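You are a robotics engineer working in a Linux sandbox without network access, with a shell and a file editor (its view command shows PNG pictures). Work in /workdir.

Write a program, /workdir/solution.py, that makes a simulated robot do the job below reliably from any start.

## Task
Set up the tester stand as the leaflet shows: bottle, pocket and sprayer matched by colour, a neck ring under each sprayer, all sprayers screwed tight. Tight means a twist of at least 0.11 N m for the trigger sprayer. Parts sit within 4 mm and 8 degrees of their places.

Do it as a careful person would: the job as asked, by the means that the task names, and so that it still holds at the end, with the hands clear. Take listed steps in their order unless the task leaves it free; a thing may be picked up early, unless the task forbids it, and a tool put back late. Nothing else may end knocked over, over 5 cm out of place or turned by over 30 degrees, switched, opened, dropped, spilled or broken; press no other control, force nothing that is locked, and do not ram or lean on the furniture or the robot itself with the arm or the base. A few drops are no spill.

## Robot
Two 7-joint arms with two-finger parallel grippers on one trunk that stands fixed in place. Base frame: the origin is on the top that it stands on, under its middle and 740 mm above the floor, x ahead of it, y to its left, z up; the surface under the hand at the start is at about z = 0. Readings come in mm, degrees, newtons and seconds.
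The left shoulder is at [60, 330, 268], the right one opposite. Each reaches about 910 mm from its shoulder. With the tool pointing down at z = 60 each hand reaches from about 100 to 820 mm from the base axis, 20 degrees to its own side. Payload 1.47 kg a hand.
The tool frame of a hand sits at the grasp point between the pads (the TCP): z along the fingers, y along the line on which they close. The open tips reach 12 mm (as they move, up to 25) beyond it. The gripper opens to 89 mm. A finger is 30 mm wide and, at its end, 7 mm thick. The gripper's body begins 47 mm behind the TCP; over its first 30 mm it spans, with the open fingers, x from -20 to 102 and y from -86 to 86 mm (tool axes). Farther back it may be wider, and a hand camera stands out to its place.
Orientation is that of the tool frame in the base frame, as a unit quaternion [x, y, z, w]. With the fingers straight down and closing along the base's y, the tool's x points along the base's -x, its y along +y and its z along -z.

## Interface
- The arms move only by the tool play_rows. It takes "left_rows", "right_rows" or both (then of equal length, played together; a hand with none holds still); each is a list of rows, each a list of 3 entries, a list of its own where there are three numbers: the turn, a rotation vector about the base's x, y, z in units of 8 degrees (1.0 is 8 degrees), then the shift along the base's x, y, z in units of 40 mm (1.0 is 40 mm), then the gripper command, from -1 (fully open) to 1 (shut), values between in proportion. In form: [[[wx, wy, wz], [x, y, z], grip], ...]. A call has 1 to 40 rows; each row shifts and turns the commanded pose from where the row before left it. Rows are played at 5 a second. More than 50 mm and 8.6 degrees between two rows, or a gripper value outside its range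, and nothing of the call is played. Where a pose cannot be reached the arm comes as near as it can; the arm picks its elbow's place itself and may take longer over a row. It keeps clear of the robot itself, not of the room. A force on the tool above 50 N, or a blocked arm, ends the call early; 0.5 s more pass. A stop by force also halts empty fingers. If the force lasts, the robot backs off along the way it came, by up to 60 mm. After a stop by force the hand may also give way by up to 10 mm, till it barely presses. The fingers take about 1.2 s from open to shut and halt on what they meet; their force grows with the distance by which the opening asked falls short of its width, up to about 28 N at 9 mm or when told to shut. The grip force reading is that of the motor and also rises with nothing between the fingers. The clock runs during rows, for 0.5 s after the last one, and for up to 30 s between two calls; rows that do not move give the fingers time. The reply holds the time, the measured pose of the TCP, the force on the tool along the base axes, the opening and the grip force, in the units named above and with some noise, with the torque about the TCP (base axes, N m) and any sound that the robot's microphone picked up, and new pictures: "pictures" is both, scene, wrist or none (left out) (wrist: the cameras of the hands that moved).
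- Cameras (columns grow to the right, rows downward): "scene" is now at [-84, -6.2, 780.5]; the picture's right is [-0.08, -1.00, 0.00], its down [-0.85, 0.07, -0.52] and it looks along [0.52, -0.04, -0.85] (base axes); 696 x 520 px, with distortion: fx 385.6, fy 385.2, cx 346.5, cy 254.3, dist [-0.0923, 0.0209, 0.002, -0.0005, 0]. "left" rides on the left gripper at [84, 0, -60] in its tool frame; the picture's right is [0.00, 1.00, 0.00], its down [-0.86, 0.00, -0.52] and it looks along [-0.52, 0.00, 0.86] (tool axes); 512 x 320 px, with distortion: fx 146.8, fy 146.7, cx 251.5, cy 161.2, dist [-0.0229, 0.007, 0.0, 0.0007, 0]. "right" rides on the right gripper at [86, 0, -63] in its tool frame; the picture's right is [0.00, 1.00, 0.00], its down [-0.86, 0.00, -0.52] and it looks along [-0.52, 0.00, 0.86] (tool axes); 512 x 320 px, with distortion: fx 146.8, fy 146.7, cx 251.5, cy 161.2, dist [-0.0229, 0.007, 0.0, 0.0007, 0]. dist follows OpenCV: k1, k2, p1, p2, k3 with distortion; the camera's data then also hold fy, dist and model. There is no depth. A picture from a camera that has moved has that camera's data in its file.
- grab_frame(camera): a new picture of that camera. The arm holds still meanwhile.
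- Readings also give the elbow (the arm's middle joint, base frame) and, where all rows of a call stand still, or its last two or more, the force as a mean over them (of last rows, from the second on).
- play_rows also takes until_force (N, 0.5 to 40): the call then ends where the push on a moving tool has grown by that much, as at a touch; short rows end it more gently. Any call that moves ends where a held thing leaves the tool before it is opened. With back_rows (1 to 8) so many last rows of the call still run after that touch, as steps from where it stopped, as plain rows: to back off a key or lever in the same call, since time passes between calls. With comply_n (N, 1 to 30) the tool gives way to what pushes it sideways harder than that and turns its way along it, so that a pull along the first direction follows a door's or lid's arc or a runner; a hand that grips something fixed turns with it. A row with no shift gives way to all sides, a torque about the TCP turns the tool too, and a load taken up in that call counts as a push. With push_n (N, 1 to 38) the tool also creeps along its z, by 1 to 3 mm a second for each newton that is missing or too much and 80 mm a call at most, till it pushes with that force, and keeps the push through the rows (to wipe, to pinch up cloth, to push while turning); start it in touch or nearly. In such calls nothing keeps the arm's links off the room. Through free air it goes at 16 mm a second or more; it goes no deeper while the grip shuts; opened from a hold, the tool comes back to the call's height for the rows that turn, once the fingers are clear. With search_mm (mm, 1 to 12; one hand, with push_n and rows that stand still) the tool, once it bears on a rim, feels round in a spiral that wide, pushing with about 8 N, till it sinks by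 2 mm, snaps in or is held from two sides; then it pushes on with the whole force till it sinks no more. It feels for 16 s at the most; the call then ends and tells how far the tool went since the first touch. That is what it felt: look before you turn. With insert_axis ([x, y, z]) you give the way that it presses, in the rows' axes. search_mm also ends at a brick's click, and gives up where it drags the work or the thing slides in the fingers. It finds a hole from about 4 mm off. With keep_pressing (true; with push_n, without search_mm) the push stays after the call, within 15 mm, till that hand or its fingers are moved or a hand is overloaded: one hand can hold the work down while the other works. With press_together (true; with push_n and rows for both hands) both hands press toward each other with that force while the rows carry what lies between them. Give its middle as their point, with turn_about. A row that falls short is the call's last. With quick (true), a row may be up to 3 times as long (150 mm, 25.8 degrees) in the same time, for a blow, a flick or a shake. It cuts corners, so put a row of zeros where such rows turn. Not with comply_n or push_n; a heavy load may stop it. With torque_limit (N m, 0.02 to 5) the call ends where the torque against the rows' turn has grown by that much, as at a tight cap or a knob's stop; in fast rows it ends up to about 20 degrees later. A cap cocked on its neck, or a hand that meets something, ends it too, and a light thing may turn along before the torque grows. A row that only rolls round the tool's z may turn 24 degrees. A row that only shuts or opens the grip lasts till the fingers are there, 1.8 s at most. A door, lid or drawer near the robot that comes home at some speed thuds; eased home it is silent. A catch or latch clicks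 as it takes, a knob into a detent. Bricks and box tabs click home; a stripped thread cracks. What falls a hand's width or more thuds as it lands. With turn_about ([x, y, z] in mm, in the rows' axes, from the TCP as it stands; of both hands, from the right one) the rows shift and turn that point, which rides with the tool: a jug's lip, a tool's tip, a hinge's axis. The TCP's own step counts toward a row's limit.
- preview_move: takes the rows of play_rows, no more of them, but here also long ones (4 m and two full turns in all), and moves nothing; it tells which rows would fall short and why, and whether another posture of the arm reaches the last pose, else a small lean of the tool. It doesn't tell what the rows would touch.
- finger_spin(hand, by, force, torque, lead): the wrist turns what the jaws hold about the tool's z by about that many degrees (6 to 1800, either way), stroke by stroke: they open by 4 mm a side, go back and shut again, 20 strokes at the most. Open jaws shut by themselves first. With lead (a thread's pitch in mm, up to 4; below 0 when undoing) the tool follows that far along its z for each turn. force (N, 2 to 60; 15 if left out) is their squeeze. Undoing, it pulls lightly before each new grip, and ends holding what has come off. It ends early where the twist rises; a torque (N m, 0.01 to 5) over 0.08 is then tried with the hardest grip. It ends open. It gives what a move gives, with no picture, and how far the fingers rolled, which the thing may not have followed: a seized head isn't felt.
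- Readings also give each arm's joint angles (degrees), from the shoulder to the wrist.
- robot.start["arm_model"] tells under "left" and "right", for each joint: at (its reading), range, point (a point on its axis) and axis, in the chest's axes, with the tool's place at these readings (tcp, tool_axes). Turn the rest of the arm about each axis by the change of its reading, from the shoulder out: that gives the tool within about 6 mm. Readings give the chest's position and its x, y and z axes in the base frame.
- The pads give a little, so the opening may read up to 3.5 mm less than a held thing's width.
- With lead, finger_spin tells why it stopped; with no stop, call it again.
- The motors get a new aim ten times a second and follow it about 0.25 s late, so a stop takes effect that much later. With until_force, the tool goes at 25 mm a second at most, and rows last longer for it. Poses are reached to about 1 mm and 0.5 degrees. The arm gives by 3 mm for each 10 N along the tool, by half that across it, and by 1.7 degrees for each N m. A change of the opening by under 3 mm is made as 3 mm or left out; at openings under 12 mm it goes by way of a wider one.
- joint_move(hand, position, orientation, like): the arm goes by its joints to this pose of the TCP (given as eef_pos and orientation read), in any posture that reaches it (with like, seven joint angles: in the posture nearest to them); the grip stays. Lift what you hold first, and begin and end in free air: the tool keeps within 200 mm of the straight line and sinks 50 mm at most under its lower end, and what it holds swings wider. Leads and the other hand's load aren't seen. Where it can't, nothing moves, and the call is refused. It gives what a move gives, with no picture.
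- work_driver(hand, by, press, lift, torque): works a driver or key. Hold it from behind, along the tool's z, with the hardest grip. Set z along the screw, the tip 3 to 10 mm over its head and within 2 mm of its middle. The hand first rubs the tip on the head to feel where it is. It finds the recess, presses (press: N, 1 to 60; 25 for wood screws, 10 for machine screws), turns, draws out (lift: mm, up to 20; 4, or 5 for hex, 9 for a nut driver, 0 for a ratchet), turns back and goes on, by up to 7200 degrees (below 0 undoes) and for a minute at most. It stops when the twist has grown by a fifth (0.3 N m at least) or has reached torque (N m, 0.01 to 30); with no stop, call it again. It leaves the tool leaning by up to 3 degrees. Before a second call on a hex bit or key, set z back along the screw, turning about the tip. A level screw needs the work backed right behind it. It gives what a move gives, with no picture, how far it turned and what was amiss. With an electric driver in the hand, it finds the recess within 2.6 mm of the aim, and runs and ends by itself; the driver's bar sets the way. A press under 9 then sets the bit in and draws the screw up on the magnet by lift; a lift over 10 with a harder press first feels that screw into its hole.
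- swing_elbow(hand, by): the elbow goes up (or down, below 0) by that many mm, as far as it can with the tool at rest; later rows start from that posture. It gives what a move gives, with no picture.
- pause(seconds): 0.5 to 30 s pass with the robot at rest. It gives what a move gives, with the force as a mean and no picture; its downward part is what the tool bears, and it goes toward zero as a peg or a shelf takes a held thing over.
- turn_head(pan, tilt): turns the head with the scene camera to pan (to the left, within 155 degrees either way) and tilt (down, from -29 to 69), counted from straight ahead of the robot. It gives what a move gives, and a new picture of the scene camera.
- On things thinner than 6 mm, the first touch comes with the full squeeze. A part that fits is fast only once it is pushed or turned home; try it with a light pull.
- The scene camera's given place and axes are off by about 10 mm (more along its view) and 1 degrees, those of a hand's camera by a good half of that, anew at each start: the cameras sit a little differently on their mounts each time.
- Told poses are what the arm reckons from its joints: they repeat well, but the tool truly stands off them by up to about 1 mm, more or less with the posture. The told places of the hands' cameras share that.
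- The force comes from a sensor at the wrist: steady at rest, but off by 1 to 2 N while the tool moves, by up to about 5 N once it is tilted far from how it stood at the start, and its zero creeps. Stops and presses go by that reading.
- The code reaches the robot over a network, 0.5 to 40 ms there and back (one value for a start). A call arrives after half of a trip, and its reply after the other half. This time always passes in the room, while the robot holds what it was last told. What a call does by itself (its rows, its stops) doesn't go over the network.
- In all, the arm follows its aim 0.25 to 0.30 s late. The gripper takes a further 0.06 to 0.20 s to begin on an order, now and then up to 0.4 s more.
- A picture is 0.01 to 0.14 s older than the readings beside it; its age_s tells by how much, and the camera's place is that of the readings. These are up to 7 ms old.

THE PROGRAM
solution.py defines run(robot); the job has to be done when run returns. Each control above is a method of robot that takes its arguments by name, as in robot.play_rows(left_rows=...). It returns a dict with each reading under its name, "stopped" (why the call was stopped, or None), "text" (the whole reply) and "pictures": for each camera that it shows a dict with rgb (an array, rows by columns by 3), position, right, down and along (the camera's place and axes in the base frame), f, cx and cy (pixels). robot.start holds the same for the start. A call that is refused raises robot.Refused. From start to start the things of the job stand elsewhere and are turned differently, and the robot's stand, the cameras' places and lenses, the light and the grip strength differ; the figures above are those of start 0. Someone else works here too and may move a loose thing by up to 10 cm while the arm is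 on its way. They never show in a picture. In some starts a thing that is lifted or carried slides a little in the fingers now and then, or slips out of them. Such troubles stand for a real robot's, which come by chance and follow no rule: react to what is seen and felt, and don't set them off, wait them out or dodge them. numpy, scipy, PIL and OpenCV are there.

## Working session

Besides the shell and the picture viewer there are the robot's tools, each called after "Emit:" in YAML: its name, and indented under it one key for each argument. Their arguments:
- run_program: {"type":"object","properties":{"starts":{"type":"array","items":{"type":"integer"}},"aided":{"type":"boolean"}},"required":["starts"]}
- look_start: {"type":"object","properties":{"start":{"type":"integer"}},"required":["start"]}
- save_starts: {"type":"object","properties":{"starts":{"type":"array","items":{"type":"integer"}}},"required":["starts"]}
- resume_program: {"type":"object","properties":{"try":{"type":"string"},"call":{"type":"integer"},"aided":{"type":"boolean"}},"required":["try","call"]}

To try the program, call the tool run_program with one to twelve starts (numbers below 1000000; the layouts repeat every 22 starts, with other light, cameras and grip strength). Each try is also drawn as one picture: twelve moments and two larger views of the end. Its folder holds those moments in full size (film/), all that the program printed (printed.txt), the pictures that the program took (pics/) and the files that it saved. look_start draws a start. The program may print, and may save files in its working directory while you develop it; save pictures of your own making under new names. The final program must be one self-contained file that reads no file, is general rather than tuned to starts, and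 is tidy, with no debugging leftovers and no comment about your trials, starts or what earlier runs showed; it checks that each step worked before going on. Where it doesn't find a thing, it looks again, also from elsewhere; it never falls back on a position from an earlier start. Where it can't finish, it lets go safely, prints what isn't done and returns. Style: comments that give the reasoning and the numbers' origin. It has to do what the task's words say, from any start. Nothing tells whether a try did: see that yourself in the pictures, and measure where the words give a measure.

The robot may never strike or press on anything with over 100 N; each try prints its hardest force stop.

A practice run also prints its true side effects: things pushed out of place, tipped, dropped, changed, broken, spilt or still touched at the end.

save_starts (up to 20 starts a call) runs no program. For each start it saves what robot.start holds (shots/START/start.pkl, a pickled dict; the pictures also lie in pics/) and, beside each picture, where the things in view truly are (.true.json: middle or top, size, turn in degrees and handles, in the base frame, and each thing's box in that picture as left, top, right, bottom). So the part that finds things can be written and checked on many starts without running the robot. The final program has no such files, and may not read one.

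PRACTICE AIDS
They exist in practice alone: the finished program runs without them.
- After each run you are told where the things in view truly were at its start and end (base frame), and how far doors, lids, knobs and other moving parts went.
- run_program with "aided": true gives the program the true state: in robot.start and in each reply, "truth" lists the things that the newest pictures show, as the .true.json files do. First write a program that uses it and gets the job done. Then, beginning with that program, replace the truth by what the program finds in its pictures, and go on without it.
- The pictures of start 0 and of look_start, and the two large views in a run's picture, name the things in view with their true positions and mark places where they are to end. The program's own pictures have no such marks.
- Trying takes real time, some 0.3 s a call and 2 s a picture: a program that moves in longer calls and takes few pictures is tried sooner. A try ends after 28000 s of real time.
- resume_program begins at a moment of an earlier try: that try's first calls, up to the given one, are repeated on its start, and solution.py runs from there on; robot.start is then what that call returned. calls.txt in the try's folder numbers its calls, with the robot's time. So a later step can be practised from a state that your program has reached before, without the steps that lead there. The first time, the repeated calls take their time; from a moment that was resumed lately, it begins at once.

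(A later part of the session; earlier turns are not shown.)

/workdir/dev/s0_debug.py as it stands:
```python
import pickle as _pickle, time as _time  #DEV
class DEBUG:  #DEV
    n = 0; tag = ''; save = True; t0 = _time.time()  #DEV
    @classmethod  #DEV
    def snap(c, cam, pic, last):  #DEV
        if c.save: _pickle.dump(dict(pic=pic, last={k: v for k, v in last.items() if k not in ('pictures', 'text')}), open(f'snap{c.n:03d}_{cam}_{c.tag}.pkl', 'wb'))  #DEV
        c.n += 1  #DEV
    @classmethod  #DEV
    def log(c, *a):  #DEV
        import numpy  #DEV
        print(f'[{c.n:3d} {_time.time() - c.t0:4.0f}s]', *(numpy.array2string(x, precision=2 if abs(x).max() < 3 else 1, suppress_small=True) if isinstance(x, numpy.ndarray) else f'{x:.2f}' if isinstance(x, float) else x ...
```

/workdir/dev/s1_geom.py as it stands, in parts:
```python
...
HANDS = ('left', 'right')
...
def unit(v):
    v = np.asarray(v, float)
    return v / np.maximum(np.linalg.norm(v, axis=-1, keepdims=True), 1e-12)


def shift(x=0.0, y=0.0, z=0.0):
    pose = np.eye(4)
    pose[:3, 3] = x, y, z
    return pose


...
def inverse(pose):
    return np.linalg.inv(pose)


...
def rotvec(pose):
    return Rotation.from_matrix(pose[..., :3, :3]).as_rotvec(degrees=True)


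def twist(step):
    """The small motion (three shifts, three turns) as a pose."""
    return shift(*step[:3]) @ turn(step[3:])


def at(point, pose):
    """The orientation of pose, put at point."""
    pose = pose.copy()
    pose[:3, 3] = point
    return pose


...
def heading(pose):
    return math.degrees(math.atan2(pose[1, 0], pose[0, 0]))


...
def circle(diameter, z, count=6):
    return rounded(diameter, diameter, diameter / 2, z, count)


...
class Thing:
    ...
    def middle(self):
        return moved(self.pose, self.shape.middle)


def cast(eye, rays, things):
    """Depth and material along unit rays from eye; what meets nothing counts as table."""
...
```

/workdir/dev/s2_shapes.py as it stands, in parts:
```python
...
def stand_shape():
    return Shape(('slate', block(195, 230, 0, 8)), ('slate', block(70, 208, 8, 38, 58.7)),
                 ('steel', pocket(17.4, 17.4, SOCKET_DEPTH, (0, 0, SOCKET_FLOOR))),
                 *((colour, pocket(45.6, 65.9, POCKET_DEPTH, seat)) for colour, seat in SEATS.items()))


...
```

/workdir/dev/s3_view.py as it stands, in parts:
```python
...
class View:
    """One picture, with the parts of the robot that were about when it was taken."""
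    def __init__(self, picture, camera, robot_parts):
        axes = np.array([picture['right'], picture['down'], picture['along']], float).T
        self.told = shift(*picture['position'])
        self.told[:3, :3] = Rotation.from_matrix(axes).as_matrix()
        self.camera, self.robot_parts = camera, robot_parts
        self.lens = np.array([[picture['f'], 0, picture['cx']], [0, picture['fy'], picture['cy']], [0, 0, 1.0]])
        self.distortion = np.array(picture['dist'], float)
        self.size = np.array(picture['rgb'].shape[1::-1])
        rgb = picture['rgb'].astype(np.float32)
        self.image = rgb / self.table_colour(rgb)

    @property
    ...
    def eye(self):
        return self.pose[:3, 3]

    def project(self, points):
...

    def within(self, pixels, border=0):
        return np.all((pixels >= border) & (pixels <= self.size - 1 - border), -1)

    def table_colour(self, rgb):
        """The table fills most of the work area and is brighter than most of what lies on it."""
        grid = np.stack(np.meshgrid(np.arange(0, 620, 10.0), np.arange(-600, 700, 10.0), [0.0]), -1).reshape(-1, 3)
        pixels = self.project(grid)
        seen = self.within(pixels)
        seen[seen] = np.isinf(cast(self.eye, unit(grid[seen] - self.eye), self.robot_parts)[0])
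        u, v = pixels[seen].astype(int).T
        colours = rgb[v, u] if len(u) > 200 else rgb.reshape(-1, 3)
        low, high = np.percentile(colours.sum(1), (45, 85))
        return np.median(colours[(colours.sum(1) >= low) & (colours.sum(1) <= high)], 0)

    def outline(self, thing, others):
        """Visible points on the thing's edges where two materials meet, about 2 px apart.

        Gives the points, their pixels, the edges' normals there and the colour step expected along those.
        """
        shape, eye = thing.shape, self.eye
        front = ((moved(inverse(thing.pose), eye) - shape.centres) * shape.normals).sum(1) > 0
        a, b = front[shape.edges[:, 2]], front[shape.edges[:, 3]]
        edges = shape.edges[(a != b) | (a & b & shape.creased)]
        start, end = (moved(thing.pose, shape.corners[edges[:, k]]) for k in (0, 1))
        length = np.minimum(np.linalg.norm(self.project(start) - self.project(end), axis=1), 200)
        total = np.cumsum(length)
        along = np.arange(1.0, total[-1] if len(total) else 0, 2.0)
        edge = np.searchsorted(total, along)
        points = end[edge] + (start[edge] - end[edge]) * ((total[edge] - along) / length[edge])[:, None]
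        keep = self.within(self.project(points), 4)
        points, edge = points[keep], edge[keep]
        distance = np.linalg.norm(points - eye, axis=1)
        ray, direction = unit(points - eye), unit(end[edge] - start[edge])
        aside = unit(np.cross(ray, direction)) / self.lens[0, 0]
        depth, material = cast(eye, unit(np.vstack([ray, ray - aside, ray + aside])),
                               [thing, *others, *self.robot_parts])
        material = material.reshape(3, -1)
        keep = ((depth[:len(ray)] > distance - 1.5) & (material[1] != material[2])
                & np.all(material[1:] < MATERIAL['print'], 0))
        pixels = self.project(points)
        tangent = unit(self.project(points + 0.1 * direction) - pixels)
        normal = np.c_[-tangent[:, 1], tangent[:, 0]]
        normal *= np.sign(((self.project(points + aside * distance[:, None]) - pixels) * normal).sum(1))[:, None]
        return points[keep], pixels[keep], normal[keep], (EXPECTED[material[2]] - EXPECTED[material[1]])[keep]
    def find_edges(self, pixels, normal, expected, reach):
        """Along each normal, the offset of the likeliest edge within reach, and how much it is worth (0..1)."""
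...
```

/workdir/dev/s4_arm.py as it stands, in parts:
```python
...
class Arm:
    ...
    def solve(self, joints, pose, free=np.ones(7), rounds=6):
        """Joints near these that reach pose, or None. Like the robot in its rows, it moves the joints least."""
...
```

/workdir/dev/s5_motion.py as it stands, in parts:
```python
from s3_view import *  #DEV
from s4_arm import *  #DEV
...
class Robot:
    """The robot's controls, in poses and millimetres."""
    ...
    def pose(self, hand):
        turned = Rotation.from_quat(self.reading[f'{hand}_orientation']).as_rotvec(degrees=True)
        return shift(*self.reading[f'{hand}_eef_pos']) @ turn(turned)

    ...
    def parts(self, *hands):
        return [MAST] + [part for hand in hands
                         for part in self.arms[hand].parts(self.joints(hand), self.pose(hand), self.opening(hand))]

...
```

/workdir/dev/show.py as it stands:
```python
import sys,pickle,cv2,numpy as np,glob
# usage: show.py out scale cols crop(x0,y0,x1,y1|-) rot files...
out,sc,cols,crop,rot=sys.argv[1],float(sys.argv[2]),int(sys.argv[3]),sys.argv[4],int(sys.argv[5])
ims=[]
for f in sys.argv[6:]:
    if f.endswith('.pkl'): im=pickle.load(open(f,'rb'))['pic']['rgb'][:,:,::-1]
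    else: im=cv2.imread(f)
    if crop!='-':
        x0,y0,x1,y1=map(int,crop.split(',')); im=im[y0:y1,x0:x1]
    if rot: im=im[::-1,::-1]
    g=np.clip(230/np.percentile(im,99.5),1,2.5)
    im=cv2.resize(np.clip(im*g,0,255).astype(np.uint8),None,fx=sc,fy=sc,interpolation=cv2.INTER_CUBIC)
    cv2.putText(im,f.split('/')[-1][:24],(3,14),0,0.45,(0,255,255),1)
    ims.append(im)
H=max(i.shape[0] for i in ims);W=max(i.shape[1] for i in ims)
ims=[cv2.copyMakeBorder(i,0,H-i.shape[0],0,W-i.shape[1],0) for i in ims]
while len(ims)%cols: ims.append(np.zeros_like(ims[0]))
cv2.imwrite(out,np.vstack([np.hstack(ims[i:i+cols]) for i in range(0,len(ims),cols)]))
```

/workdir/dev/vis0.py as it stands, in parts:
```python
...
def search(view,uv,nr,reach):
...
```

Emit:
run_program:
  starts: [0,2,4,6,9,11,12,15]
  aided: true

```text
start 0: the program ran to its end; ended at 89 s after 50 calls; force stops 0; side effects: none; picture: runs/012_start0/film.png
truly, at the start (base frame, mm): spray bottle middle [362.0, 150.0, 80.0], turned 9.0 degrees; neck ring middle [199.0, -247.0, 9.0], turned -180.0 degrees; spray bottle middle [381.0, 350.0, 80.0], turned -119.0 degrees; neck ring middle [317.0, -308.0, 9.0], turned -59.0 degrees; spray bottle middle [448.0, 240.0, 80.0], turned -176.0 degrees; neck ring middle [277.0, -377.0, 9.0], turned -93.0 degrees; spray bottle middle [228.0, 248.0, 80.0], turned -109.0 degrees; neck ring middle [337.0, -449.0, 9.0], turned 16.0 degrees; square post middle [258.0, -16.0, 8.0], turned -104.0 degrees; tester sign middle [505.0, 360.0, 45.0], turned -123.0 degrees; trigger sprayer middle [531.0, -331.0, 18.0], turned -164.0 degrees; trigger sprayer middle [412.0, -192.0, 17.0], turned 88.0 degrees; trigger sprayer middle [422.0,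 -440.0, 96.0], turned -90.0 degrees; trigger sprayer middle [422.0, -320.0, 96.0], turned -90.0 degrees
truly, at the end (base frame, mm): spray bottle middle [362.0, 150.0, 80.0], turned 9.0 degrees; neck ring middle [199.0, -247.0, 9.0], turned -180.0 degrees; spray bottle middle [381.0, 350.0, 80.0], turned -119.0 degrees; neck ring middle [317.0, -308.0, 9.0], turned -59.0 degrees; spray bottle middle [448.0, 240.0, 80.0], turned -176.0 degrees; neck ring middle [277.0, -377.0, 9.0], turned -93.0 degrees; spray bottle middle [228.0, 248.0, 80.0], turned -109.0 degrees; neck ring middle [337.0, -449.0, 9.0], turned 16.0 degrees; square post middle [258.0, -16.0, 8.0], turned -104.0 degrees; tester sign middle [505.0, 360.0, 45.0], turned -123.0 degrees; trigger sprayer middle [531.0, -331.0, 18.0], turned -164.0 degrees; trigger sprayer middle [412.0, -192.0, 17.0], turned 88.0 degrees; trigger sprayer middle [422.0, -440.0, 96.0], turned -90.0 degrees; trigger sprayer middle [422.0, -320.0, 96.0], turned -90.0 degrees
[  1   12s] stand [390. -60.   0.]
[  4   25s] left 27.90 [ 0.6  -0.72  0.12] [-4.5 -0.   4.6  0.1 -0.1 -0.2  0.1]

start 2: the program ran to its end; ended at 89 s after 50 calls; force stops 0; side effects: none; picture: runs/012_start2/film.png
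truly, at the start (base frame, mm): spray bottle middle [339.0, 250.0, 80.0], turned -114.0 degrees; neck ring middle [303.0, -175.0, 9.0], turned 32.0 degrees; spray bottle middle [360.0, 452.0, 80.0], turned -162.0 degrees; neck ring middle [233.0, -251.0, 9.0], turned 99.0 degrees; spray bottle middle [513.0, 249.0, 80.0], turned -63.0 degrees; neck ring middle [196.0, -361.0, 9.0], turned -167.0 degrees; spray bottle middle [238.0, 328.0, 80.0], turned -32.0 degrees; neck ring middle [321.0, -372.0, 9.0], turned 54.0 degrees; square post middle [240.0, 25.0, 8.0], turned -91.0 degrees; tester sign middle [143.0, 102.0, 45.0], turned -102.0 degrees; trigger sprayer middle [323.0, -293.0, 18.0], turned 5.0 degrees; trigger sprayer middle [411.0, -120.0, 18.0], turned 168.0 degrees; trigger sprayer middle [427.0, -433.0, 15.0], turned -120.0 degrees; trigger sprayer middle [422.0, -220.0, 96.0], turned -90.0 degrees
truly, at the end (base frame, mm): spray bottle middle [339.0, 250.0, 80.0], turned -114.0 degrees; neck ring middle [303.0, -175.0, 9.0], turned 32.0 degrees; spray bottle middle [360.0, 452.0, 80.0], turned -162.0 degrees; neck ring middle [233.0, -251.0, 9.0], turned 99.0 degrees; spray bottle middle [513.0, 249.0, 80.0], turned -63.0 degrees; neck ring middle [196.0, -361.0, 9.0], turned -167.0 degrees; spray bottle middle [238.0, 328.0, 80.0], turned -32.0 degrees; neck ring middle [321.0, -372.0, 9.0], turned 54.0 degrees; square post middle [240.0, 25.0, 8.0], turned -91.0 degrees; tester sign middle [143.0, 102.0, 45.0], turned -102.0 degrees; trigger sprayer middle [323.0, -293.0, 18.0], turned 5.0 degrees; trigger sprayer middle [411.0, -120.0, 18.0], turned 168.0 degrees; trigger sprayer middle [427.0, -433.0, 15.0], turned -120.0 degrees; trigger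 sprayer middle [422.0, -220.0, 96.0], turned -90.0 degrees
[  1   12s] stand [410.  20.   0.]
[  5   29s] left 32.60 [ 0.3  -0.08 -0.28] [-4.7 -0.   4.6  0.1  0.1 -0.2 -0.1]

start 4: the program ran to its end; ended at 69 s after 35 calls; force stops 0; side effects: none; picture: runs/012_start4/film.png
truly, at the start (base frame, mm): spray bottle middle [312.0, 524.0, 80.0], turned -54.0 degrees; neck ring middle [181.0, 90.0, 9.0], turned 80.0 degrees; spray bottle middle [365.0, 616.0, 80.0], turned -142.0 degrees; neck ring middle [292.0, -30.0, 9.0], turned -48.0 degrees; spray bottle middle [402.0, 441.0, 80.0], turned -54.0 degrees; neck ring middle [133.0, -52.0, 9.0], turned 107.0 degrees; spray bottle middle [252.0, 656.0, 80.0], turned 143.0 degrees; neck ring middle [329.0, -309.0, 9.0], turned -174.0 degrees; square post middle [255.0, 269.0, 8.0], turned -115.0 degrees; tester sign middle [155.0, 552.0, 45.0], turned -115.0 degrees; trigger sprayer middle [422.0, -80.0, 96.0], turned -90.0 degrees; trigger sprayer middle [422.0, 40.0, 96.0], turned -90.0 degrees; trigger sprayer middle [443.0, -289.0, 18.0], turned 162.0 degrees; trigger sprayer middle [422.0, -20.0, 96.0], turned -90.0 degrees; leaflet middle [634.0, 677.0, 133.0], turned -98.0 degrees
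truly, at the end (base frame, mm): spray bottle middle [312.0, 524.0, 80.0], turned -54.0 degrees; neck ring middle [181.0, 90.0, 9.0], turned 80.0 degrees; spray bottle middle [365.0, 616.0, 80.0], turned -142.0 degrees; neck ring middle [292.0, -30.0, 9.0], turned -48.0 degrees; spray bottle middle [402.0, 441.0, 80.0], turned -54.0 degrees; neck ring middle [133.0, -52.0, 9.0], turned 107.0 degrees; spray bottle middle [252.0, 656.0, 80.0], turned 143.0 degrees; neck ring middle [329.0, -309.0, 9.0], turned -174.0 degrees; square post middle [255.0, 269.0, 8.0], turned -115.0 degrees; tester sign middle [155.0, 552.0, 45.0], turned -115.0 degrees; trigger sprayer middle [422.0, -80.0, 96.0], turned -90.0 degrees; trigger sprayer middle [422.0, 40.0, 96.0], turned -90.0 degrees; trigger sprayer middle [443.0, -289.0, 18.0], turned 162.0 degrees; trigger sprayer middle [422.0, -20.0, 96.0], turned -90.0 degrees
[  1   11s] stand [410. 250.   0.]
[  2   17s] left 19.50 [ 0.   -0.08 -0.46] [ 5.8 -0.  -5.1 -0.  -0.8 -0.2  0.9]
[  7   37s] left 42.40 [-0.06  0.01  0.26] [ 5.8 -0.2 -5.7  0.1 -0.6 -0.2  0.7]
[  8   47s] right 54.20 [-0.8  -0.25 -0.25] [-16.4  -0.   16.5   0.   -0.    0.1  -0.2]
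[ 10   54s] right 62.80 [-0.45  0.3  -0.35] [-5.5 -0.   5.2  0.1  0.8 -0.3 -0.4]
[ 11   55s] no way right [410.  184.8 299.6]
[ 11   55s] no way right [410.  315.2 299.6]
[ 11   55s] no way right [451.3 250.  153.8]
[ 11   55s] no way right [410.  250.  159.2]

start 6: the program ran to its end; ended at 92 s after 49 calls; force stops 0; side effects: none; picture: runs/012_start6/film.png
truly, at the start (base frame, mm): spray bottle middle [276.0, 282.0, 80.0], turned -28.0 degrees; neck ring middle [232.0, -106.0, 9.0], turned 157.0 degrees; neck ring middle [269.0, -183.0, 9.0], turned 73.0 degrees; spray bottle middle [375.0, 336.0, 80.0], turned -65.0 degrees; neck ring middle [192.0, -252.0, 9.0], turned -70.0 degrees; spray bottle middle [369.0, 446.0, 80.0], turned -104.0 degrees; neck ring middle [178.0, -363.0, 9.0], turned -145.0 degrees; square post middle [167.0, 114.0, 8.0], turned -118.0 degrees; tester sign middle [183.0, 430.0, 45.0], turned 42.0 degrees; trigger sprayer middle [372.0, -230.0, 96.0], turned -90.0 degrees; trigger sprayer middle [372.0, -110.0, 96.0], turned -90.0 degrees; trigger sprayer middle [304.0, -357.0, 18.0], turned -42.0 degrees; trigger sprayer middle [372.0, -170.0, 96.0], turned -90.0 degrees; leaflet middle [537.0, 550.0, 133.0], turned -94.0 degrees
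truly, at the end (base frame, mm): spray bottle middle [276.0, 282.0, 80.0], turned -28.0 degrees; neck ring middle [232.0, -106.0, 9.0], turned 157.0 degrees; neck ring middle [269.0, -183.0, 9.0], turned 73.0 degrees; spray bottle middle [375.0, 336.0, 80.0], turned -65.0 degrees; neck ring middle [192.0, -252.0, 9.0], turned -70.0 degrees; spray bottle middle [369.0, 446.0, 80.0], turned -104.0 degrees; neck ring middle [178.0, -363.0, 9.0], turned -145.0 degrees; square post middle [167.0, 114.0, 8.0], turned -118.0 degrees; tester sign middle [183.0, 430.0, 45.0], turned 42.0 degrees; trigger sprayer middle [372.0, -230.0, 96.0], turned -90.0 degrees; trigger sprayer middle [372.0, -110.0, 96.0], turned -90.0 degrees; trigger sprayer middle [304.0, -357.0, 18.0], turned -42.0 degrees; trigger sprayer middle [372.0, -170.0, 96.0], turned -90.0 degrees
[  1   12s] stand [330.  90.   0.]
[ 12   61s] right 72.70 [-0.9  -0.72 -0.38] [-4.1 -0.1  4.5  0.2 -0.8 -0.   0.6]

start 9: the program ran to its end; ended at 88 s after 47 calls; force stops 0; side effects: none; picture: runs/012_start9/film.png
truly, at the start (base frame, mm): spray bottle middle [182.0, 412.0, 80.0], turned 139.0 degrees; neck ring middle [340.0, 106.0, 9.0], turned 67.0 degrees; spray bottle middle [375.0, 664.0, 80.0], turned 123.0 degrees; neck ring middle [235.0, 68.0, 9.0], turned -79.0 degrees; spray bottle middle [371.0, 462.0, 80.0], turned 63.0 degrees; neck ring middle [267.0, -82.0, 9.0], turned 157.0 degrees; spray bottle middle [268.0, 472.0, 80.0], turned -97.0 degrees; neck ring middle [214.0, -163.0, 9.0], turned -52.0 degrees; square post middle [268.0, 269.0, 8.0], turned -93.0 degrees; tester sign middle [152.0, 573.0, 45.0], turned -3.0 degrees; trigger sprayer middle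 [507.0, -72.0, 18.0], turned -103.0 degrees; trigger sprayer middle [422.0, 40.0, 96.0], turned -90.0 degrees; trigger sprayer middle [388.0, -209.0, 18.0], turned -15.0 degrees; trigger sprayer middle [422.0, -20.0, 96.0], turned -90.0 degrees; leaflet middle [651.0, 572.0, 133.0], turned -99.0 degrees
truly, at the end (base frame, mm): spray bottle middle [182.0, 412.0, 80.0], turned 139.0 degrees; neck ring middle [340.0, 106.0, 9.0], turned 67.0 degrees; spray bottle middle [375.0, 664.0, 80.0], turned 123.0 degrees; neck ring middle [235.0, 68.0, 9.0], turned -79.0 degrees; spray bottle middle [371.0, 462.0, 80.0], turned 63.0 degrees; neck ring middle [267.0, -82.0, 9.0], turned 157.0 degrees; spray bottle middle [268.0, 472.0, 80.0], turned -97.0 degrees; neck ring middle [214.0, -163.0, 9.0], turned -52.0 degrees; square post middle [268.0, 269.0, 8.0], turned -93.0 degrees; tester sign middle [152.0, 573.0, 45.0], turned -3.0 degrees; trigger sprayer middle [507.0, -72.0, 18.0], turned -103.0 degrees; trigger sprayer middle [422.0, 40.0, 96.0], turned -90.0 degrees; trigger sprayer middle [388.0, -209.0, 18.0], turned -15.0 degrees; trigger sprayer middle [422.0, -20.0, 96.0], turned -90.0 degrees
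[  1   11s] stand [370. 230.   0.]

start 11: the program ran to its end; ended at 86 s after 48 calls; force stops 0; side effects: none; picture: runs/012_start11/film.png
truly, at the start (base frame, mm): spray bottle middle [209.0, 53.0, 80.0], turned -132.0 degrees; neck ring middle [184.0, -300.0, 9.0], turned 159.0 degrees; spray bottle middle [252.0, 314.0, 80.0], turned -92.0 degrees; neck ring middle [208.0, -397.0, 9.0], turned -81.0 degrees; spray bottle middle [314.0, 91.0, 80.0], turned -62.0 degrees; neck ring middle [228.0, -473.0, 9.0], turned 104.0 degrees; spray bottle middle [160.0, 219.0, 80.0], turned -118.0 degrees; neck ring middle [86.0, -455.0, 9.0], turned 6.0 degrees; square post middle [104.0, -116.0, 8.0], turned -92.0 degrees; tester sign middle [80.0, 159.0, 45.0], turned 74.0 degrees; trigger sprayer middle [322.0, -430.0, 96.0], turned -90.0 degrees; trigger sprayer middle [415.0, -279.0, 15.0], turned -53.0 degrees; trigger sprayer middle [409.0, -554.0, 18.0], turned -153.0 degrees; trigger sprayer middle [435.0, -364.0, 18.0], turned -124.0 degrees
truly, at the end (base frame, mm): spray bottle middle [209.0, 53.0, 80.0], turned -132.0 degrees; neck ring middle [184.0, -300.0, 9.0], turned 159.0 degrees; spray bottle middle [252.0, 314.0, 80.0], turned -92.0 degrees; neck ring middle [208.0, -397.0, 9.0], turned -81.0 degrees; spray bottle middle [314.0, 91.0, 80.0], turned -62.0 degrees; neck ring middle [228.0, -473.0, 9.0], turned 104.0 degrees; spray bottle middle [160.0, 219.0, 80.0], turned -118.0 degrees; neck ring middle [86.0, -455.0, 9.0], turned 6.0 degrees; square post middle [104.0, -116.0, 8.0], turned -92.0 degrees; tester sign middle [80.0, 159.0, 45.0], turned 74.0 degrees; trigger sprayer middle [322.0, -430.0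, 96.0], turned -90.0 degrees; trigger sprayer middle [415.0, -279.0, 15.0], turned -53.0 degrees; trigger sprayer middle [409.0, -554.0, 18.0], turned -153.0 degrees; trigger sprayer middle [435.0, -364.0, 18.0], turned -124.0 degrees
[  1   10s] stand [280. -80.   0.]
[  5   27s] left 30.00 [0.3  0.12 0.62] [-5.4 -0.1  5.4  0.  -0.1 -0.1 -0.3]

start 12: the program ran to its end; ended at 87 s after 47 calls; force stops 0; side effects: none; picture: runs/012_start12/film.png
truly, at the start (base frame, mm): neck ring middle [316.0, 60.0, 9.0], turned 159.0 degrees; spray bottle middle [450.0, 720.0, 80.0], turned -26.0 degrees; neck ring middle [241.0, -54.0, 9.0], turned 146.0 degrees; spray bottle middle [480.0, 453.0, 80.0], turned -33.0 degrees; neck ring middle [323.0, -121.0, 9.0], turned -129.0 degrees; spray bottle middle [263.0, 477.0, 80.0], turned -172.0 degrees; neck ring middle [104.0, -164.0, 9.0], turned 72.0 degrees; square post middle [249.0, 170.0, 8.0], turned -99.0 degrees; tester sign middle [107.0, 651.0, 45.0], turned -1.0 degrees; trigger sprayer middle [422.0, -80.0, 96.0], turned -90.0 degrees; trigger sprayer middle [422.0, 40.0, 96.0], turned -90.0 degrees; trigger sprayer middle [426.0, -183.0, 18.0], turned -41.0 degrees; trigger sprayer middle [422.0, -20.0, 96.0], turned -90.0 degrees; leaflet middle [674.0, 662.0, 133.0], turned -87.0 degrees
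truly, at the end (base frame, mm): spray bottle middle [192.0, 359.0, 80.0], turned -9.0 degrees; neck ring middle [316.0, 60.0, 9.0], turned 159.0 degrees; spray bottle middle [450.0, 720.0, 80.0], turned -26.0 degrees; neck ring middle [241.0, -54.0, 9.0], turned 146.0 degrees; spray bottle middle [480.0, 453.0, 80.0], turned -33.0 degrees; neck ring middle [323.0, -121.0, 9.0], turned -129.0 degrees; spray bottle middle [263.0, 477.0, 80.0], turned -172.0 degrees; neck ring middle [104.0, -164.0, 9.0], turned 72.0 degrees; square post middle [249.0, 170.0, 8.0], turned -99.0 degrees; tester sign middle [107.0, 651.0, 45.0], turned -1.0 degrees; trigger sprayer middle [422.0, -80.0, 96.0], turned -90.0 degrees; trigger sprayer middle [422.0, 40.0, 96.0], turned -90.0 degrees; trigger sprayer middle [426.0, -183.0, 18.0], turned -41.0 degrees; trigger sprayer middle [422.0, -20.0, 96.0], turned -90.0 degrees
[  1   10s] stand [380. 230.   0.]
[  7   35s] left 40.60 [-0.66  0.11  0.26] [ 4.2 -0.2 -4.1  0.2 -0.6 -0.   0.6]

start 15: the program ran to its end; ended at 90 s after 50 calls; force stops 0; side effects: none; picture: runs/012_start15/film.png
truly, at the start (base frame, mm): spray bottle middle [331.0, 100.0, 80.0], turned 133.0 degrees; neck ring middle [315.0, -278.0, 9.0], turned 106.0 degrees; spray bottle middle [405.0, 333.0, 80.0], turned 173.0 degrees; neck ring middle [232.0, -355.0, 9.0], turned -32.0 degrees; spray bottle middle [475.0, 130.0, 80.0], turned 15.0 degrees; neck ring middle [302.0, -353.0, 9.0], turned -13.0 degrees; spray bottle middle [312.0, 261.0, 80.0], turned -159.0 degrees; neck ring middle [313.0, -526.0, 9.0], turned -136.0 degrees; square post middle [164.0, -103.0, 8.0], turned -119.0 degrees; tester sign middle [107.0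, 124.0, 45.0], turned 45.0 degrees; trigger sprayer middle [372.0, -430.0, 96.0], turned -90.0 degrees; trigger sprayer middle [464.0, -202.0, 18.0], turned -118.0 degrees; trigger sprayer middle [404.0, -471.0, 18.0], turned -49.0 degrees; trigger sprayer middle [454.0, -386.0, 18.0], turned 125.0 degrees
truly, at the end (base frame, mm): spray bottle middle [331.0, 100.0, 80.0], turned 133.0 degrees; neck ring middle [315.0, -278.0, 9.0], turned 106.0 degrees; spray bottle middle [405.0, 333.0, 80.0], turned 173.0 degrees; neck ring middle [232.0, -355.0, 9.0], turned -32.0 degrees; spray bottle middle [475.0, 130.0, 80.0], turned 15.0 degrees; neck ring middle [302.0, -353.0, 9.0], turned -13.0 degrees; spray bottle middle [312.0, 261.0, 80.0], turned -159.0 degrees; neck ring middle [313.0, -526.0, 9.0], turned -136.0 degrees; square post middle [164.0, -103.0, 8.0], turned -119.0 degrees; tester sign middle [107.0, 124.0, 45.0], turned 45.0 degrees; trigger sprayer middle [372.0, -430.0, 96.0], turned -90.0 degrees; trigger sprayer middle [464.0, -202.0, 18.0], turned -118.0 degrees; trigger sprayer middle [404.0, -471.0, 18.0], turned -49.0 degrees; trigger sprayer middle [454.0, -386.0, 18.0], turned 125.0 degrees
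[  1   12s] stand [340. -90.   0.]
[ 13   64s] right 74.70 [ 0.15 -0.2   0.  ] [-5.  -0.1  5.   0.1  0.3 -0.1 -0. ]
```

```bash
cd /workdir && python - <<'EOF'
import re
s=open('dev/s0_debug.py').read()
s=s.replace("flush=True)","file=open('log.txt', 'a'))")
open('dev/s0_debug.py','w').write(s)
EOF
python dev/show.py v/a.png 1.05 3 - 1 runs/012_start0/snap00[18]* runs/012_start0/snap009* runs/012_start2/snap00[189]* runs/012_start6/snap00[189]* runs/012_start11/snap00[189]* runs/012_start15/snap00[189]*
```

```text
(no output)
```

View /workdir/v/a.png

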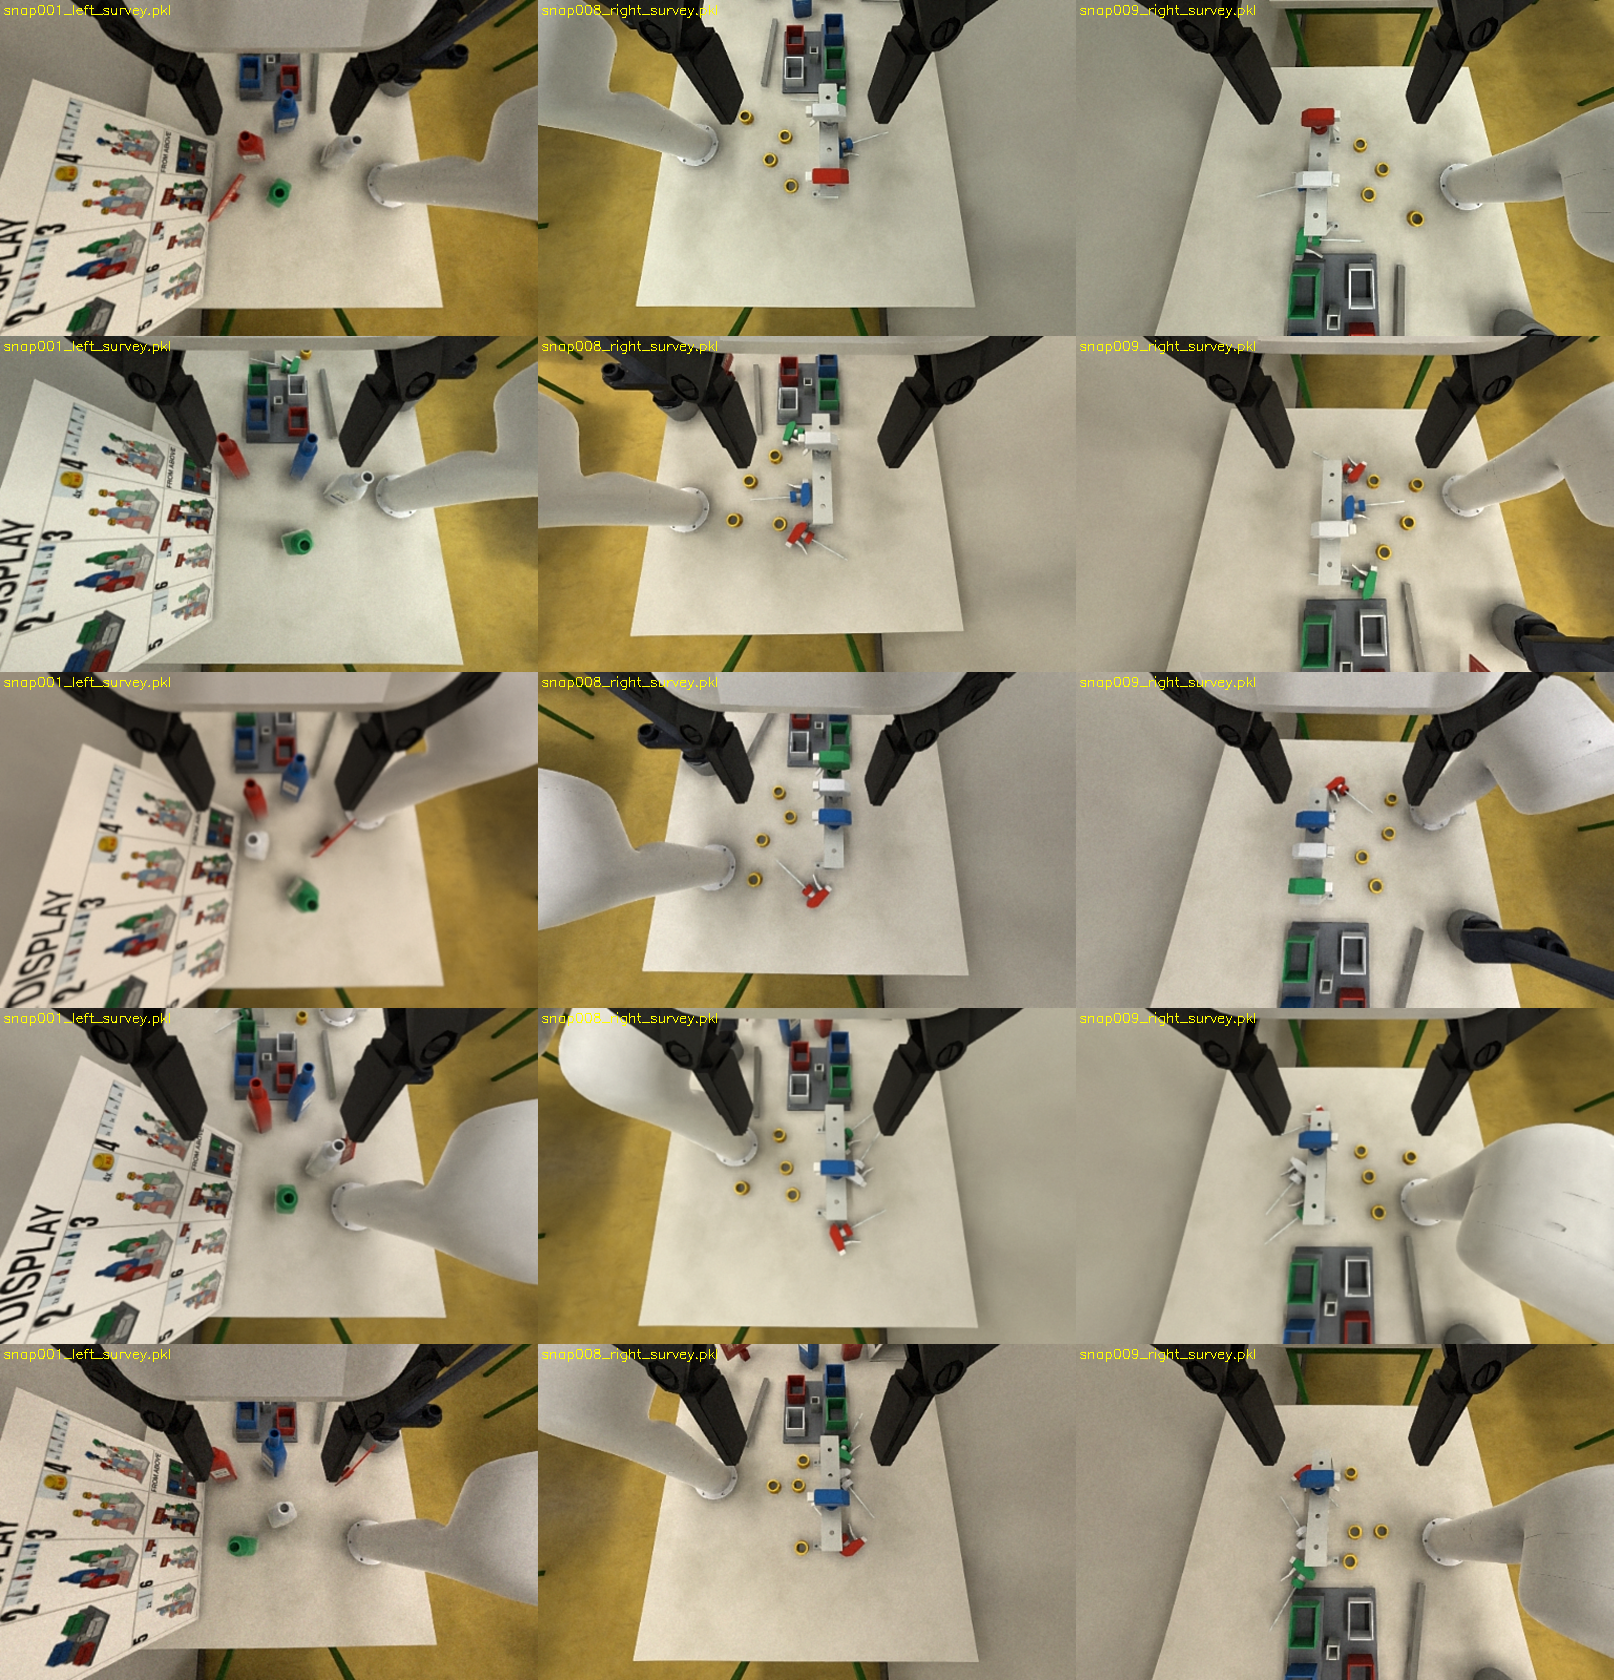

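```bash
cd /workdir/dev && cp s3_view.py old_s3_view.py && sed -i 's/from s3_view/from old_s3_view/' sf.py && python - <<'EOF'
s=open('s3_view.py').read()
s=s.replace('''        rgb = picture['rgb'].astype(np.float32)
        self.image = rgb / self.table_colour(rgb)
''','''        self.masks = {}
        rgb = picture['rgb'].astype(np.float32)
        self.image = rgb / self.table_colour(rgb)
''')
a=s.index("    def table_colour"); b=s.index("    def outline")
s=s[:a]+'''    def covered(self, things):
        """Where these things are in the picture, with a rim of 2 px; worked out at every third pixel."""
        columns, rows = (np.arange(1, size + 1, 3) for size in self.size)
        rays = self.rays(np.stack(np.meshgrid(columns, rows), -1))
        hit = np.isfinite(cast(self.eye, rays, things)[0]).reshape(len(rows), -1).astype(np.uint8)
        hit = cv2.dilate(np.kron(hit, np.ones((3, 3), np.uint8)), np.ones((5, 5), np.uint8))
        return hit[:self.size[1], :self.size[0]] > 0

    def unblocked(self, pixels, border=4):
        """Which pixels lie in the picture and off the robot."""
        key = self.camera.error.round(1).tobytes()
        if key not in self.masks:
            self.masks[key] = self.covered(self.robot_parts)
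        u, v = np.moveaxis(np.clip(np.round(pixels), 0, self.size - 1).astype(int), -1, 0)
        return np.all((pixels >= border) & (pixels <= self.size - 1 - border), -1) & ~self.masks[key][v, u]

    def table_colour(self, rgb):
        """The table fills most of the work area and is brighter than most of what lies on it."""
        grid = np.stack(np.meshgrid(np.arange(0, 620, 10.0), np.arange(-600, 700, 10.0), [0.0]), -1).reshape(-1, 3)
        pixels = self.project(grid)
        u, v = pixels[self.unblocked(pixels)].astype(int).T
        colours = rgb[v, u] if len(u) > 200 else rgb.reshape(-1, 3)
        low, high = np.percentile(colours.sum(1), (45, 85))
        return np.median(colours[(colours.sum(1) >= low) & (colours.sum(1) <= high)], 0)

'''+s[b:]
a=s.index("    def within"); b=s.index("    def covered")
s=s[:a]+s[b:]
s=s.replace("keep = self.within(self.project(points), 4)","keep = self.unblocked(self.project(points))")
s=s.replace('''        depth, material = cast(eye, unit(np.vstack([ray, ray - aside, ray + aside])),
                               [thing, *others, *self.robot_parts])''','''        depth, material = cast(eye, unit(np.vstack([ray, ray - aside, ray + aside])), [thing, *others])''')
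s+='''

# How far a fit may move a thing: (mm along, degrees about) the axes of the frame that it is given in.
STANDING = (30, 30, 1e-3, 1e-3, 1e-3, 20)
FIXED = (1e-3,) * 6
CAMERA_PLAY = (10, 10, 10, 1, 1, 1)
# Neighbouring edge points share their errors, so each counts as if it were this uncertain (px).
EDGE_NOISE = 1.5


def fit(views, things, others, play, reaches=(4, 3, 2, 1.5), axes=None, cameras=()):
    """Moves things, and the cameras named, till the outlines lie on the edges in the pictures.

    Each round looks for edges within one of reaches (px). Gives the uncertainty left in the first thing's pose.
    """
    axes = np.eye(4) if axes is None else axes
    spread = np.concatenate([play] * len(things) + [CAMERA_PLAY] * len(cameras))
    moved_by, stiffness = np.zeros(len(spread)), np.diag(spread ** -2.0)
    for reach in reaches:
        frames = [at(thing.middle(), axes) for thing in things]
        rates, offsets, worths = [np.zeros((0, len(spread)))], [[]], [[]]
        for view, (index, thing) in itertools.product(views, enumerate(things)):
            points, pixels, normal, expected = view.outline(thing, [*things[:index], *things[index + 1:], *others])
            if len(points) == 0:
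                continue
            offset, worth = view.find_edges(pixels, normal, expected, reach)
            slope = np.stack([((view.project(points + 0.1 * axis) - pixels) * normal).sum(1) / 0.1
                              for axis in (X, Y, Z)], 1)
            rate = np.zeros((len(points), len(spread) // 6, 6))
            rate[:, index] = motion_rates(slope, points, frames[index])
            if view.camera in cameras:
                rate[:, len(things) + cameras.index(view.camera)] = -motion_rates(slope, points, view.pose)
            rates.append(rate.reshape(len(points), -1))
            offsets.append(offset)
            worths.append(worth)
        rates, offsets, worths = np.vstack(rates), np.concatenate(offsets), np.concatenate(worths)
        step = np.zeros(len(spread))
        for softness in (1.0, 0.6, 0.4, 0.3, 0.3):     # edges that disagree with the rest lose their weight
            weight = worths / (1 + ((offsets - rates @ step) / (softness * reach)) ** 2) / EDGE_NOISE ** 2
            known = (rates.T * weight) @ rates + stiffness
            step = np.linalg.solve(known, (rates.T * weight) @ offsets - stiffness @ moved_by)
        moved_by += step
        step = step.reshape(-1, 6)
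        for thing, frame, part in zip(things, frames, step):
            thing.pose = frame @ twist(part) @ inverse(frame) @ thing.pose
        for camera, part in zip(cameras, step[len(things):]):
            camera.error = camera.error @ twist(part)
    return np.sqrt(np.linalg.inv(known).diagonal()[:6])


def motion_rates(slope, points, frame):
    """How fast edges move in the picture as their points shift along and turn about the frame's axes."""
    return np.c_[slope @ frame[:3, :3], np.radians(np.cross(points - frame[:3, 3], slope) @ frame[:3, :3])]


def match(views, thing, others):
    """What share of the thing's visible outline lies on edges of the right colours, and how long it is (points)."""
    good = [[]]
    for view in views:
        _, pixels, normal, expected = view.outline(thing, others)
        if len(pixels):
            offset, worth = view.find_edges(pixels, normal, expected, 2)
            good.append(worth * np.exp(-(offset / 1.2) ** 2))
    good = np.concatenate(good)
    return good.sum() / (len(good) + 10), len(good)
'''
open('s3_view.py','w').write(s)
EOF
cat > dv.py <<'EOF'
# dev helpers for the final modules
from s5_motion import *
from s2_shapes import *
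import pickle,glob,time,re
np.set_printoptions(precision=1,suppress=True,linewidth=160)
class Ctl:
    class Refused(Exception): pass
def load(run,pat='snap*'):
    st=int(re.search(r'start(\d+)',run).group(1))
    c=Ctl(); c.start=pickle.load(open(f'/workdir/shots/{st%22}/start.pkl','rb')); r=Robot(c); V=[]
    for f in sorted(glob.glob(f'/workdir/runs/{run}/{pat}')):
        d=pickle.load(open(f,'rb')); r.reading=d['last']; n=f.split('/')[-1][:-4].split('_')
        v=View(d['pic'],r.cameras[n[1]],r.parts(*HANDS)); v.cam=n[1]; v.tag=n[2]; v.n=int(n[0][4:]); v.l=d['last']; V.append(v)
    return r,V
def truth(st):
    import json
    return json.load(open(f'/workdir/shots/{st%22}/pics/000_scene.true.json'))['things']
def tile(v,th,ot=(),size=400,pad=8,whole=False):
    ot=list(ot); o=[v.outline(t,ot+th[:i]+th[i+1:]) for i,t in enumerate(th)]
    uv=np.vstack([a[1] for a in o]); nr=np.vstack([a[2] for a in o]); ex=np.vstack([a[3] for a in o])
    off,w=v.find_edges(uv,nr,ex,1.5) if len(uv) else (np.zeros(0),np.zeros(0))
    box=uv if len(uv)>3 else np.clip(v.project(th[0].points()),0,v.size)
    c=(box.min(0)+box.max(0))/2; h=(box.max(0)-box.min(0)).max()/2+pad; H=size
    if whole: c=v.size/2; h=v.size[0]/2; H=int(size*320/512)
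    k=size/2/h*(1 if v.size[0]>600 else -1); m=np.array([size,H])/2
    im=cv2.warpAffine(np.clip(v.image[:,:,::-1]*190,0,255).astype(np.uint8),np.array([[k,0,m[0]-k*c[0]],[0,k,m[1]-k*c[1]]]),(size,H),flags=cv2.INTER_CUBIC)
    for p,g in zip(m+k*(uv-c),(w>0.4)&(np.abs(off)<0.9)): cv2.circle(im,(int(p[0]*16),int(p[1]*16)),12 if abs(k)<3 else 18,(255,0,255) if g else (255,255,0),-1,cv2.LINE_AA,4)
    cv2.putText(im,f'{getattr(v,"n","")} {th[0].name}',(3,12),0,0.4,(0,0,255),1)
    return im
def sheet(out,ims,cols):
    ims=list(ims)
    while len(ims)%cols: ims.append(np.zeros_like(ims[0]))
    cv2.imwrite(out,np.vstack([np.hstack(ims[i:i+cols]) for i in range(0,len(ims),cols)]))
def err(c): return np.r_[c.error[:3,3],rotvec(c.error)*10]
EOF
cat > t3.py <<'EOF'
from dv import *
ST={0:(400,-50),2:(400,50),4:(400,250),6:(350,100),9:(400,250),11:(300,-100),12:(400,250),15:(350,-100)}
out={}
for st,c in ST.items():
    t=time.time(); r,V=load(f'012_start{st}'); t1=time.time()
    stand=Thing('stand',stand_shape(),shift(c[0]+5,c[1]-5,0))
    W=[v for v in V if v.cam!='scene']; cams=[r.cameras[h] for h in HANDS]
    fit([v for v in W if v.tag=='survey'],[stand],[],STANDING,(10,8,6,4,3,2,1.5),cameras=cams)
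    print(st,'far ',stand.pose[:2,3],round(heading(stand.pose),2),err(cams[0]),err(cams[1]),round(t1-t,1),round(time.time()-t1,1))
    fit(W,[stand],[],STANDING,(4,3,2,1.5,1.5),cameras=cams)
    print(st,'all ',stand.pose[:2,3],round(heading(stand.pose),2),err(cams[0]),err(cams[1]),np.array([match([v],stand,[])[0]*10 for v in W]))
    out[st]=(stand.pose,{k:c.error for k,c in r.cameras.items()})
pickle.dump(out,open('cal012.pkl','wb'))
EOF
python t3.py
```

```text
0 far  [401.1 -49.5] -0.04 [  2.6   1.7 -18.5   4.9   2.    2. ] [-4.1 -2.6  4.7  0.3  3.8  2.2] 0.4 1.5
0 all  [400.9 -49.6] -0.04 [  2.2   1.  -18.4   4.2   2.4   2.2] [-4.6 -3.3  4.4 -0.5  4.5  2.1] [5.9 7.9 6.5 7.6 7.8 6.4 8.  7.4 7.7 7.3 7.8 8.  7.2 8.3]
2 far  [399.6  50.4] -0.08 [1.3 2.2 0.6 0.4 5.6 1.3] [ 6.9  2.2  0.2  1.3 -5.6  3. ] 0.3 1.5
2 all  [399.6  50.2] -0.12 [ 2.7  0.2  1.7 -1.6  3.8  1.1] [ 6.   1.1  0.7  0.3 -4.6  3.1] [7.1 7.2 6.4 6.9 7.3 6.9 8.8 7.2 7.6 6.8 7.4 7.3 6.4 8.4]
4 far  [399.9 249.5] -0.0 [ 1.1  2.   2.6 -3.2  2.6 -2.5] [ 5.5 -0.8 -2.6  1.8 -1.2 -3. ] 0.2 1.2
4 all  [399.9 249.5] 0.0 [ 0.5  0.9  2.8 -4.4  3.3 -2.4] [ 5.4 -0.9 -2.6  1.7 -1.2 -2.9] [7.  7.8 7.2 7.2 7.3 6.7 8.5 6.9 8.1 7.1]
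6 far  [349.2 100.2] -0.16 [ 1.5  6.9 -2.5  5.4 -0.1  5.3] [  1.5   1.  -10.    3.5  -5.   -8.8] 0.3 1.7
6 all  [349.5 100. ] -0.18 [ 2.1  7.2 -2.2  6.  -0.8  4.9] [ -1.4  -0.8 -10.5   1.3  -1.2  -7.5] [5.  6.4 5.4 6.6 7.1 5.7 6.4 6.2 8.1 6.9 8.1 7.5 7.  7.7]
9 far  [399.4 249.4] 0.0 [-0.6  4.9  6.9 -1.4  0.7  5.4] [ 3.8 -2.2 -2.8 -3.7 -5.6  0.8] 0.3 1.5
9 all  [399.5 249.5] 0.02 [ 0.5  2.9  6.9 -3.9 -1.1  5.2] [ 2.5 -1.5 -2.5 -2.9 -4.1  0.6] [6.5 7.6 6.5 7.5 7.5 6.4 7.3 5.6 6.8 6.3 6.8 6.8 5.9 6.6]
11 far  [ 299.1 -100.1] -0.18 [ 1.7  5.1 10.3 -3.4 -2.1 -6.1] [ 1.2 -0.7 -0.3  2.4  2.2 -2.6] 0.3 1.7
11 all  [ 299.3 -100.3] -0.18 [ 0.2  3.5 10.8 -5.   0.  -5.9] [ 0.8 -1.6 -0.4  1.3  2.8 -2.2] [6.2 7.5 6.9 7.8 8.1 7.5 8.1 7.1 8.1 7.  8.3 7.9 6.9 7.9]
12 far  [399.5 250.8] 0.01 [ 4.4  1.1  1.7  3.1 -0.6 -8.2] [ 6.5  0.9 -5.1  5.7 -2.3 -0.8] 0.3 1.6
12 all  [399.5 250.4] 0.02 [ 4.2  0.2  2.3  2.2 -0.2 -7.9] [ 5.2 -1.  -4.6  3.6 -0.5 -0.7] [7.7 7.9 7.  7.8 8.6 7.3 8.4 7.1 8.  7.2 8.3 8.1 7.5 8.1]
15 far  [350.1 -99.1] 0.04 [ -4.1   3.5 -15.1   0.1  -3.2  -0.2] [-1.7 -3.9  3.6 -1.1  2.3 -1. ] 0.3 1.6
15 all  [350.2 -99.3] 0.02 [ -3.    2.  -15.3  -1.6  -4.7  -0.2] [-2.2 -5.4  3.7 -2.9  3.  -1. ] [6.9 7.9 6.9 7.8 7.6 6.8 7.9 7.5 8.  7.4 8.2 7.8 7.  8.5]
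```

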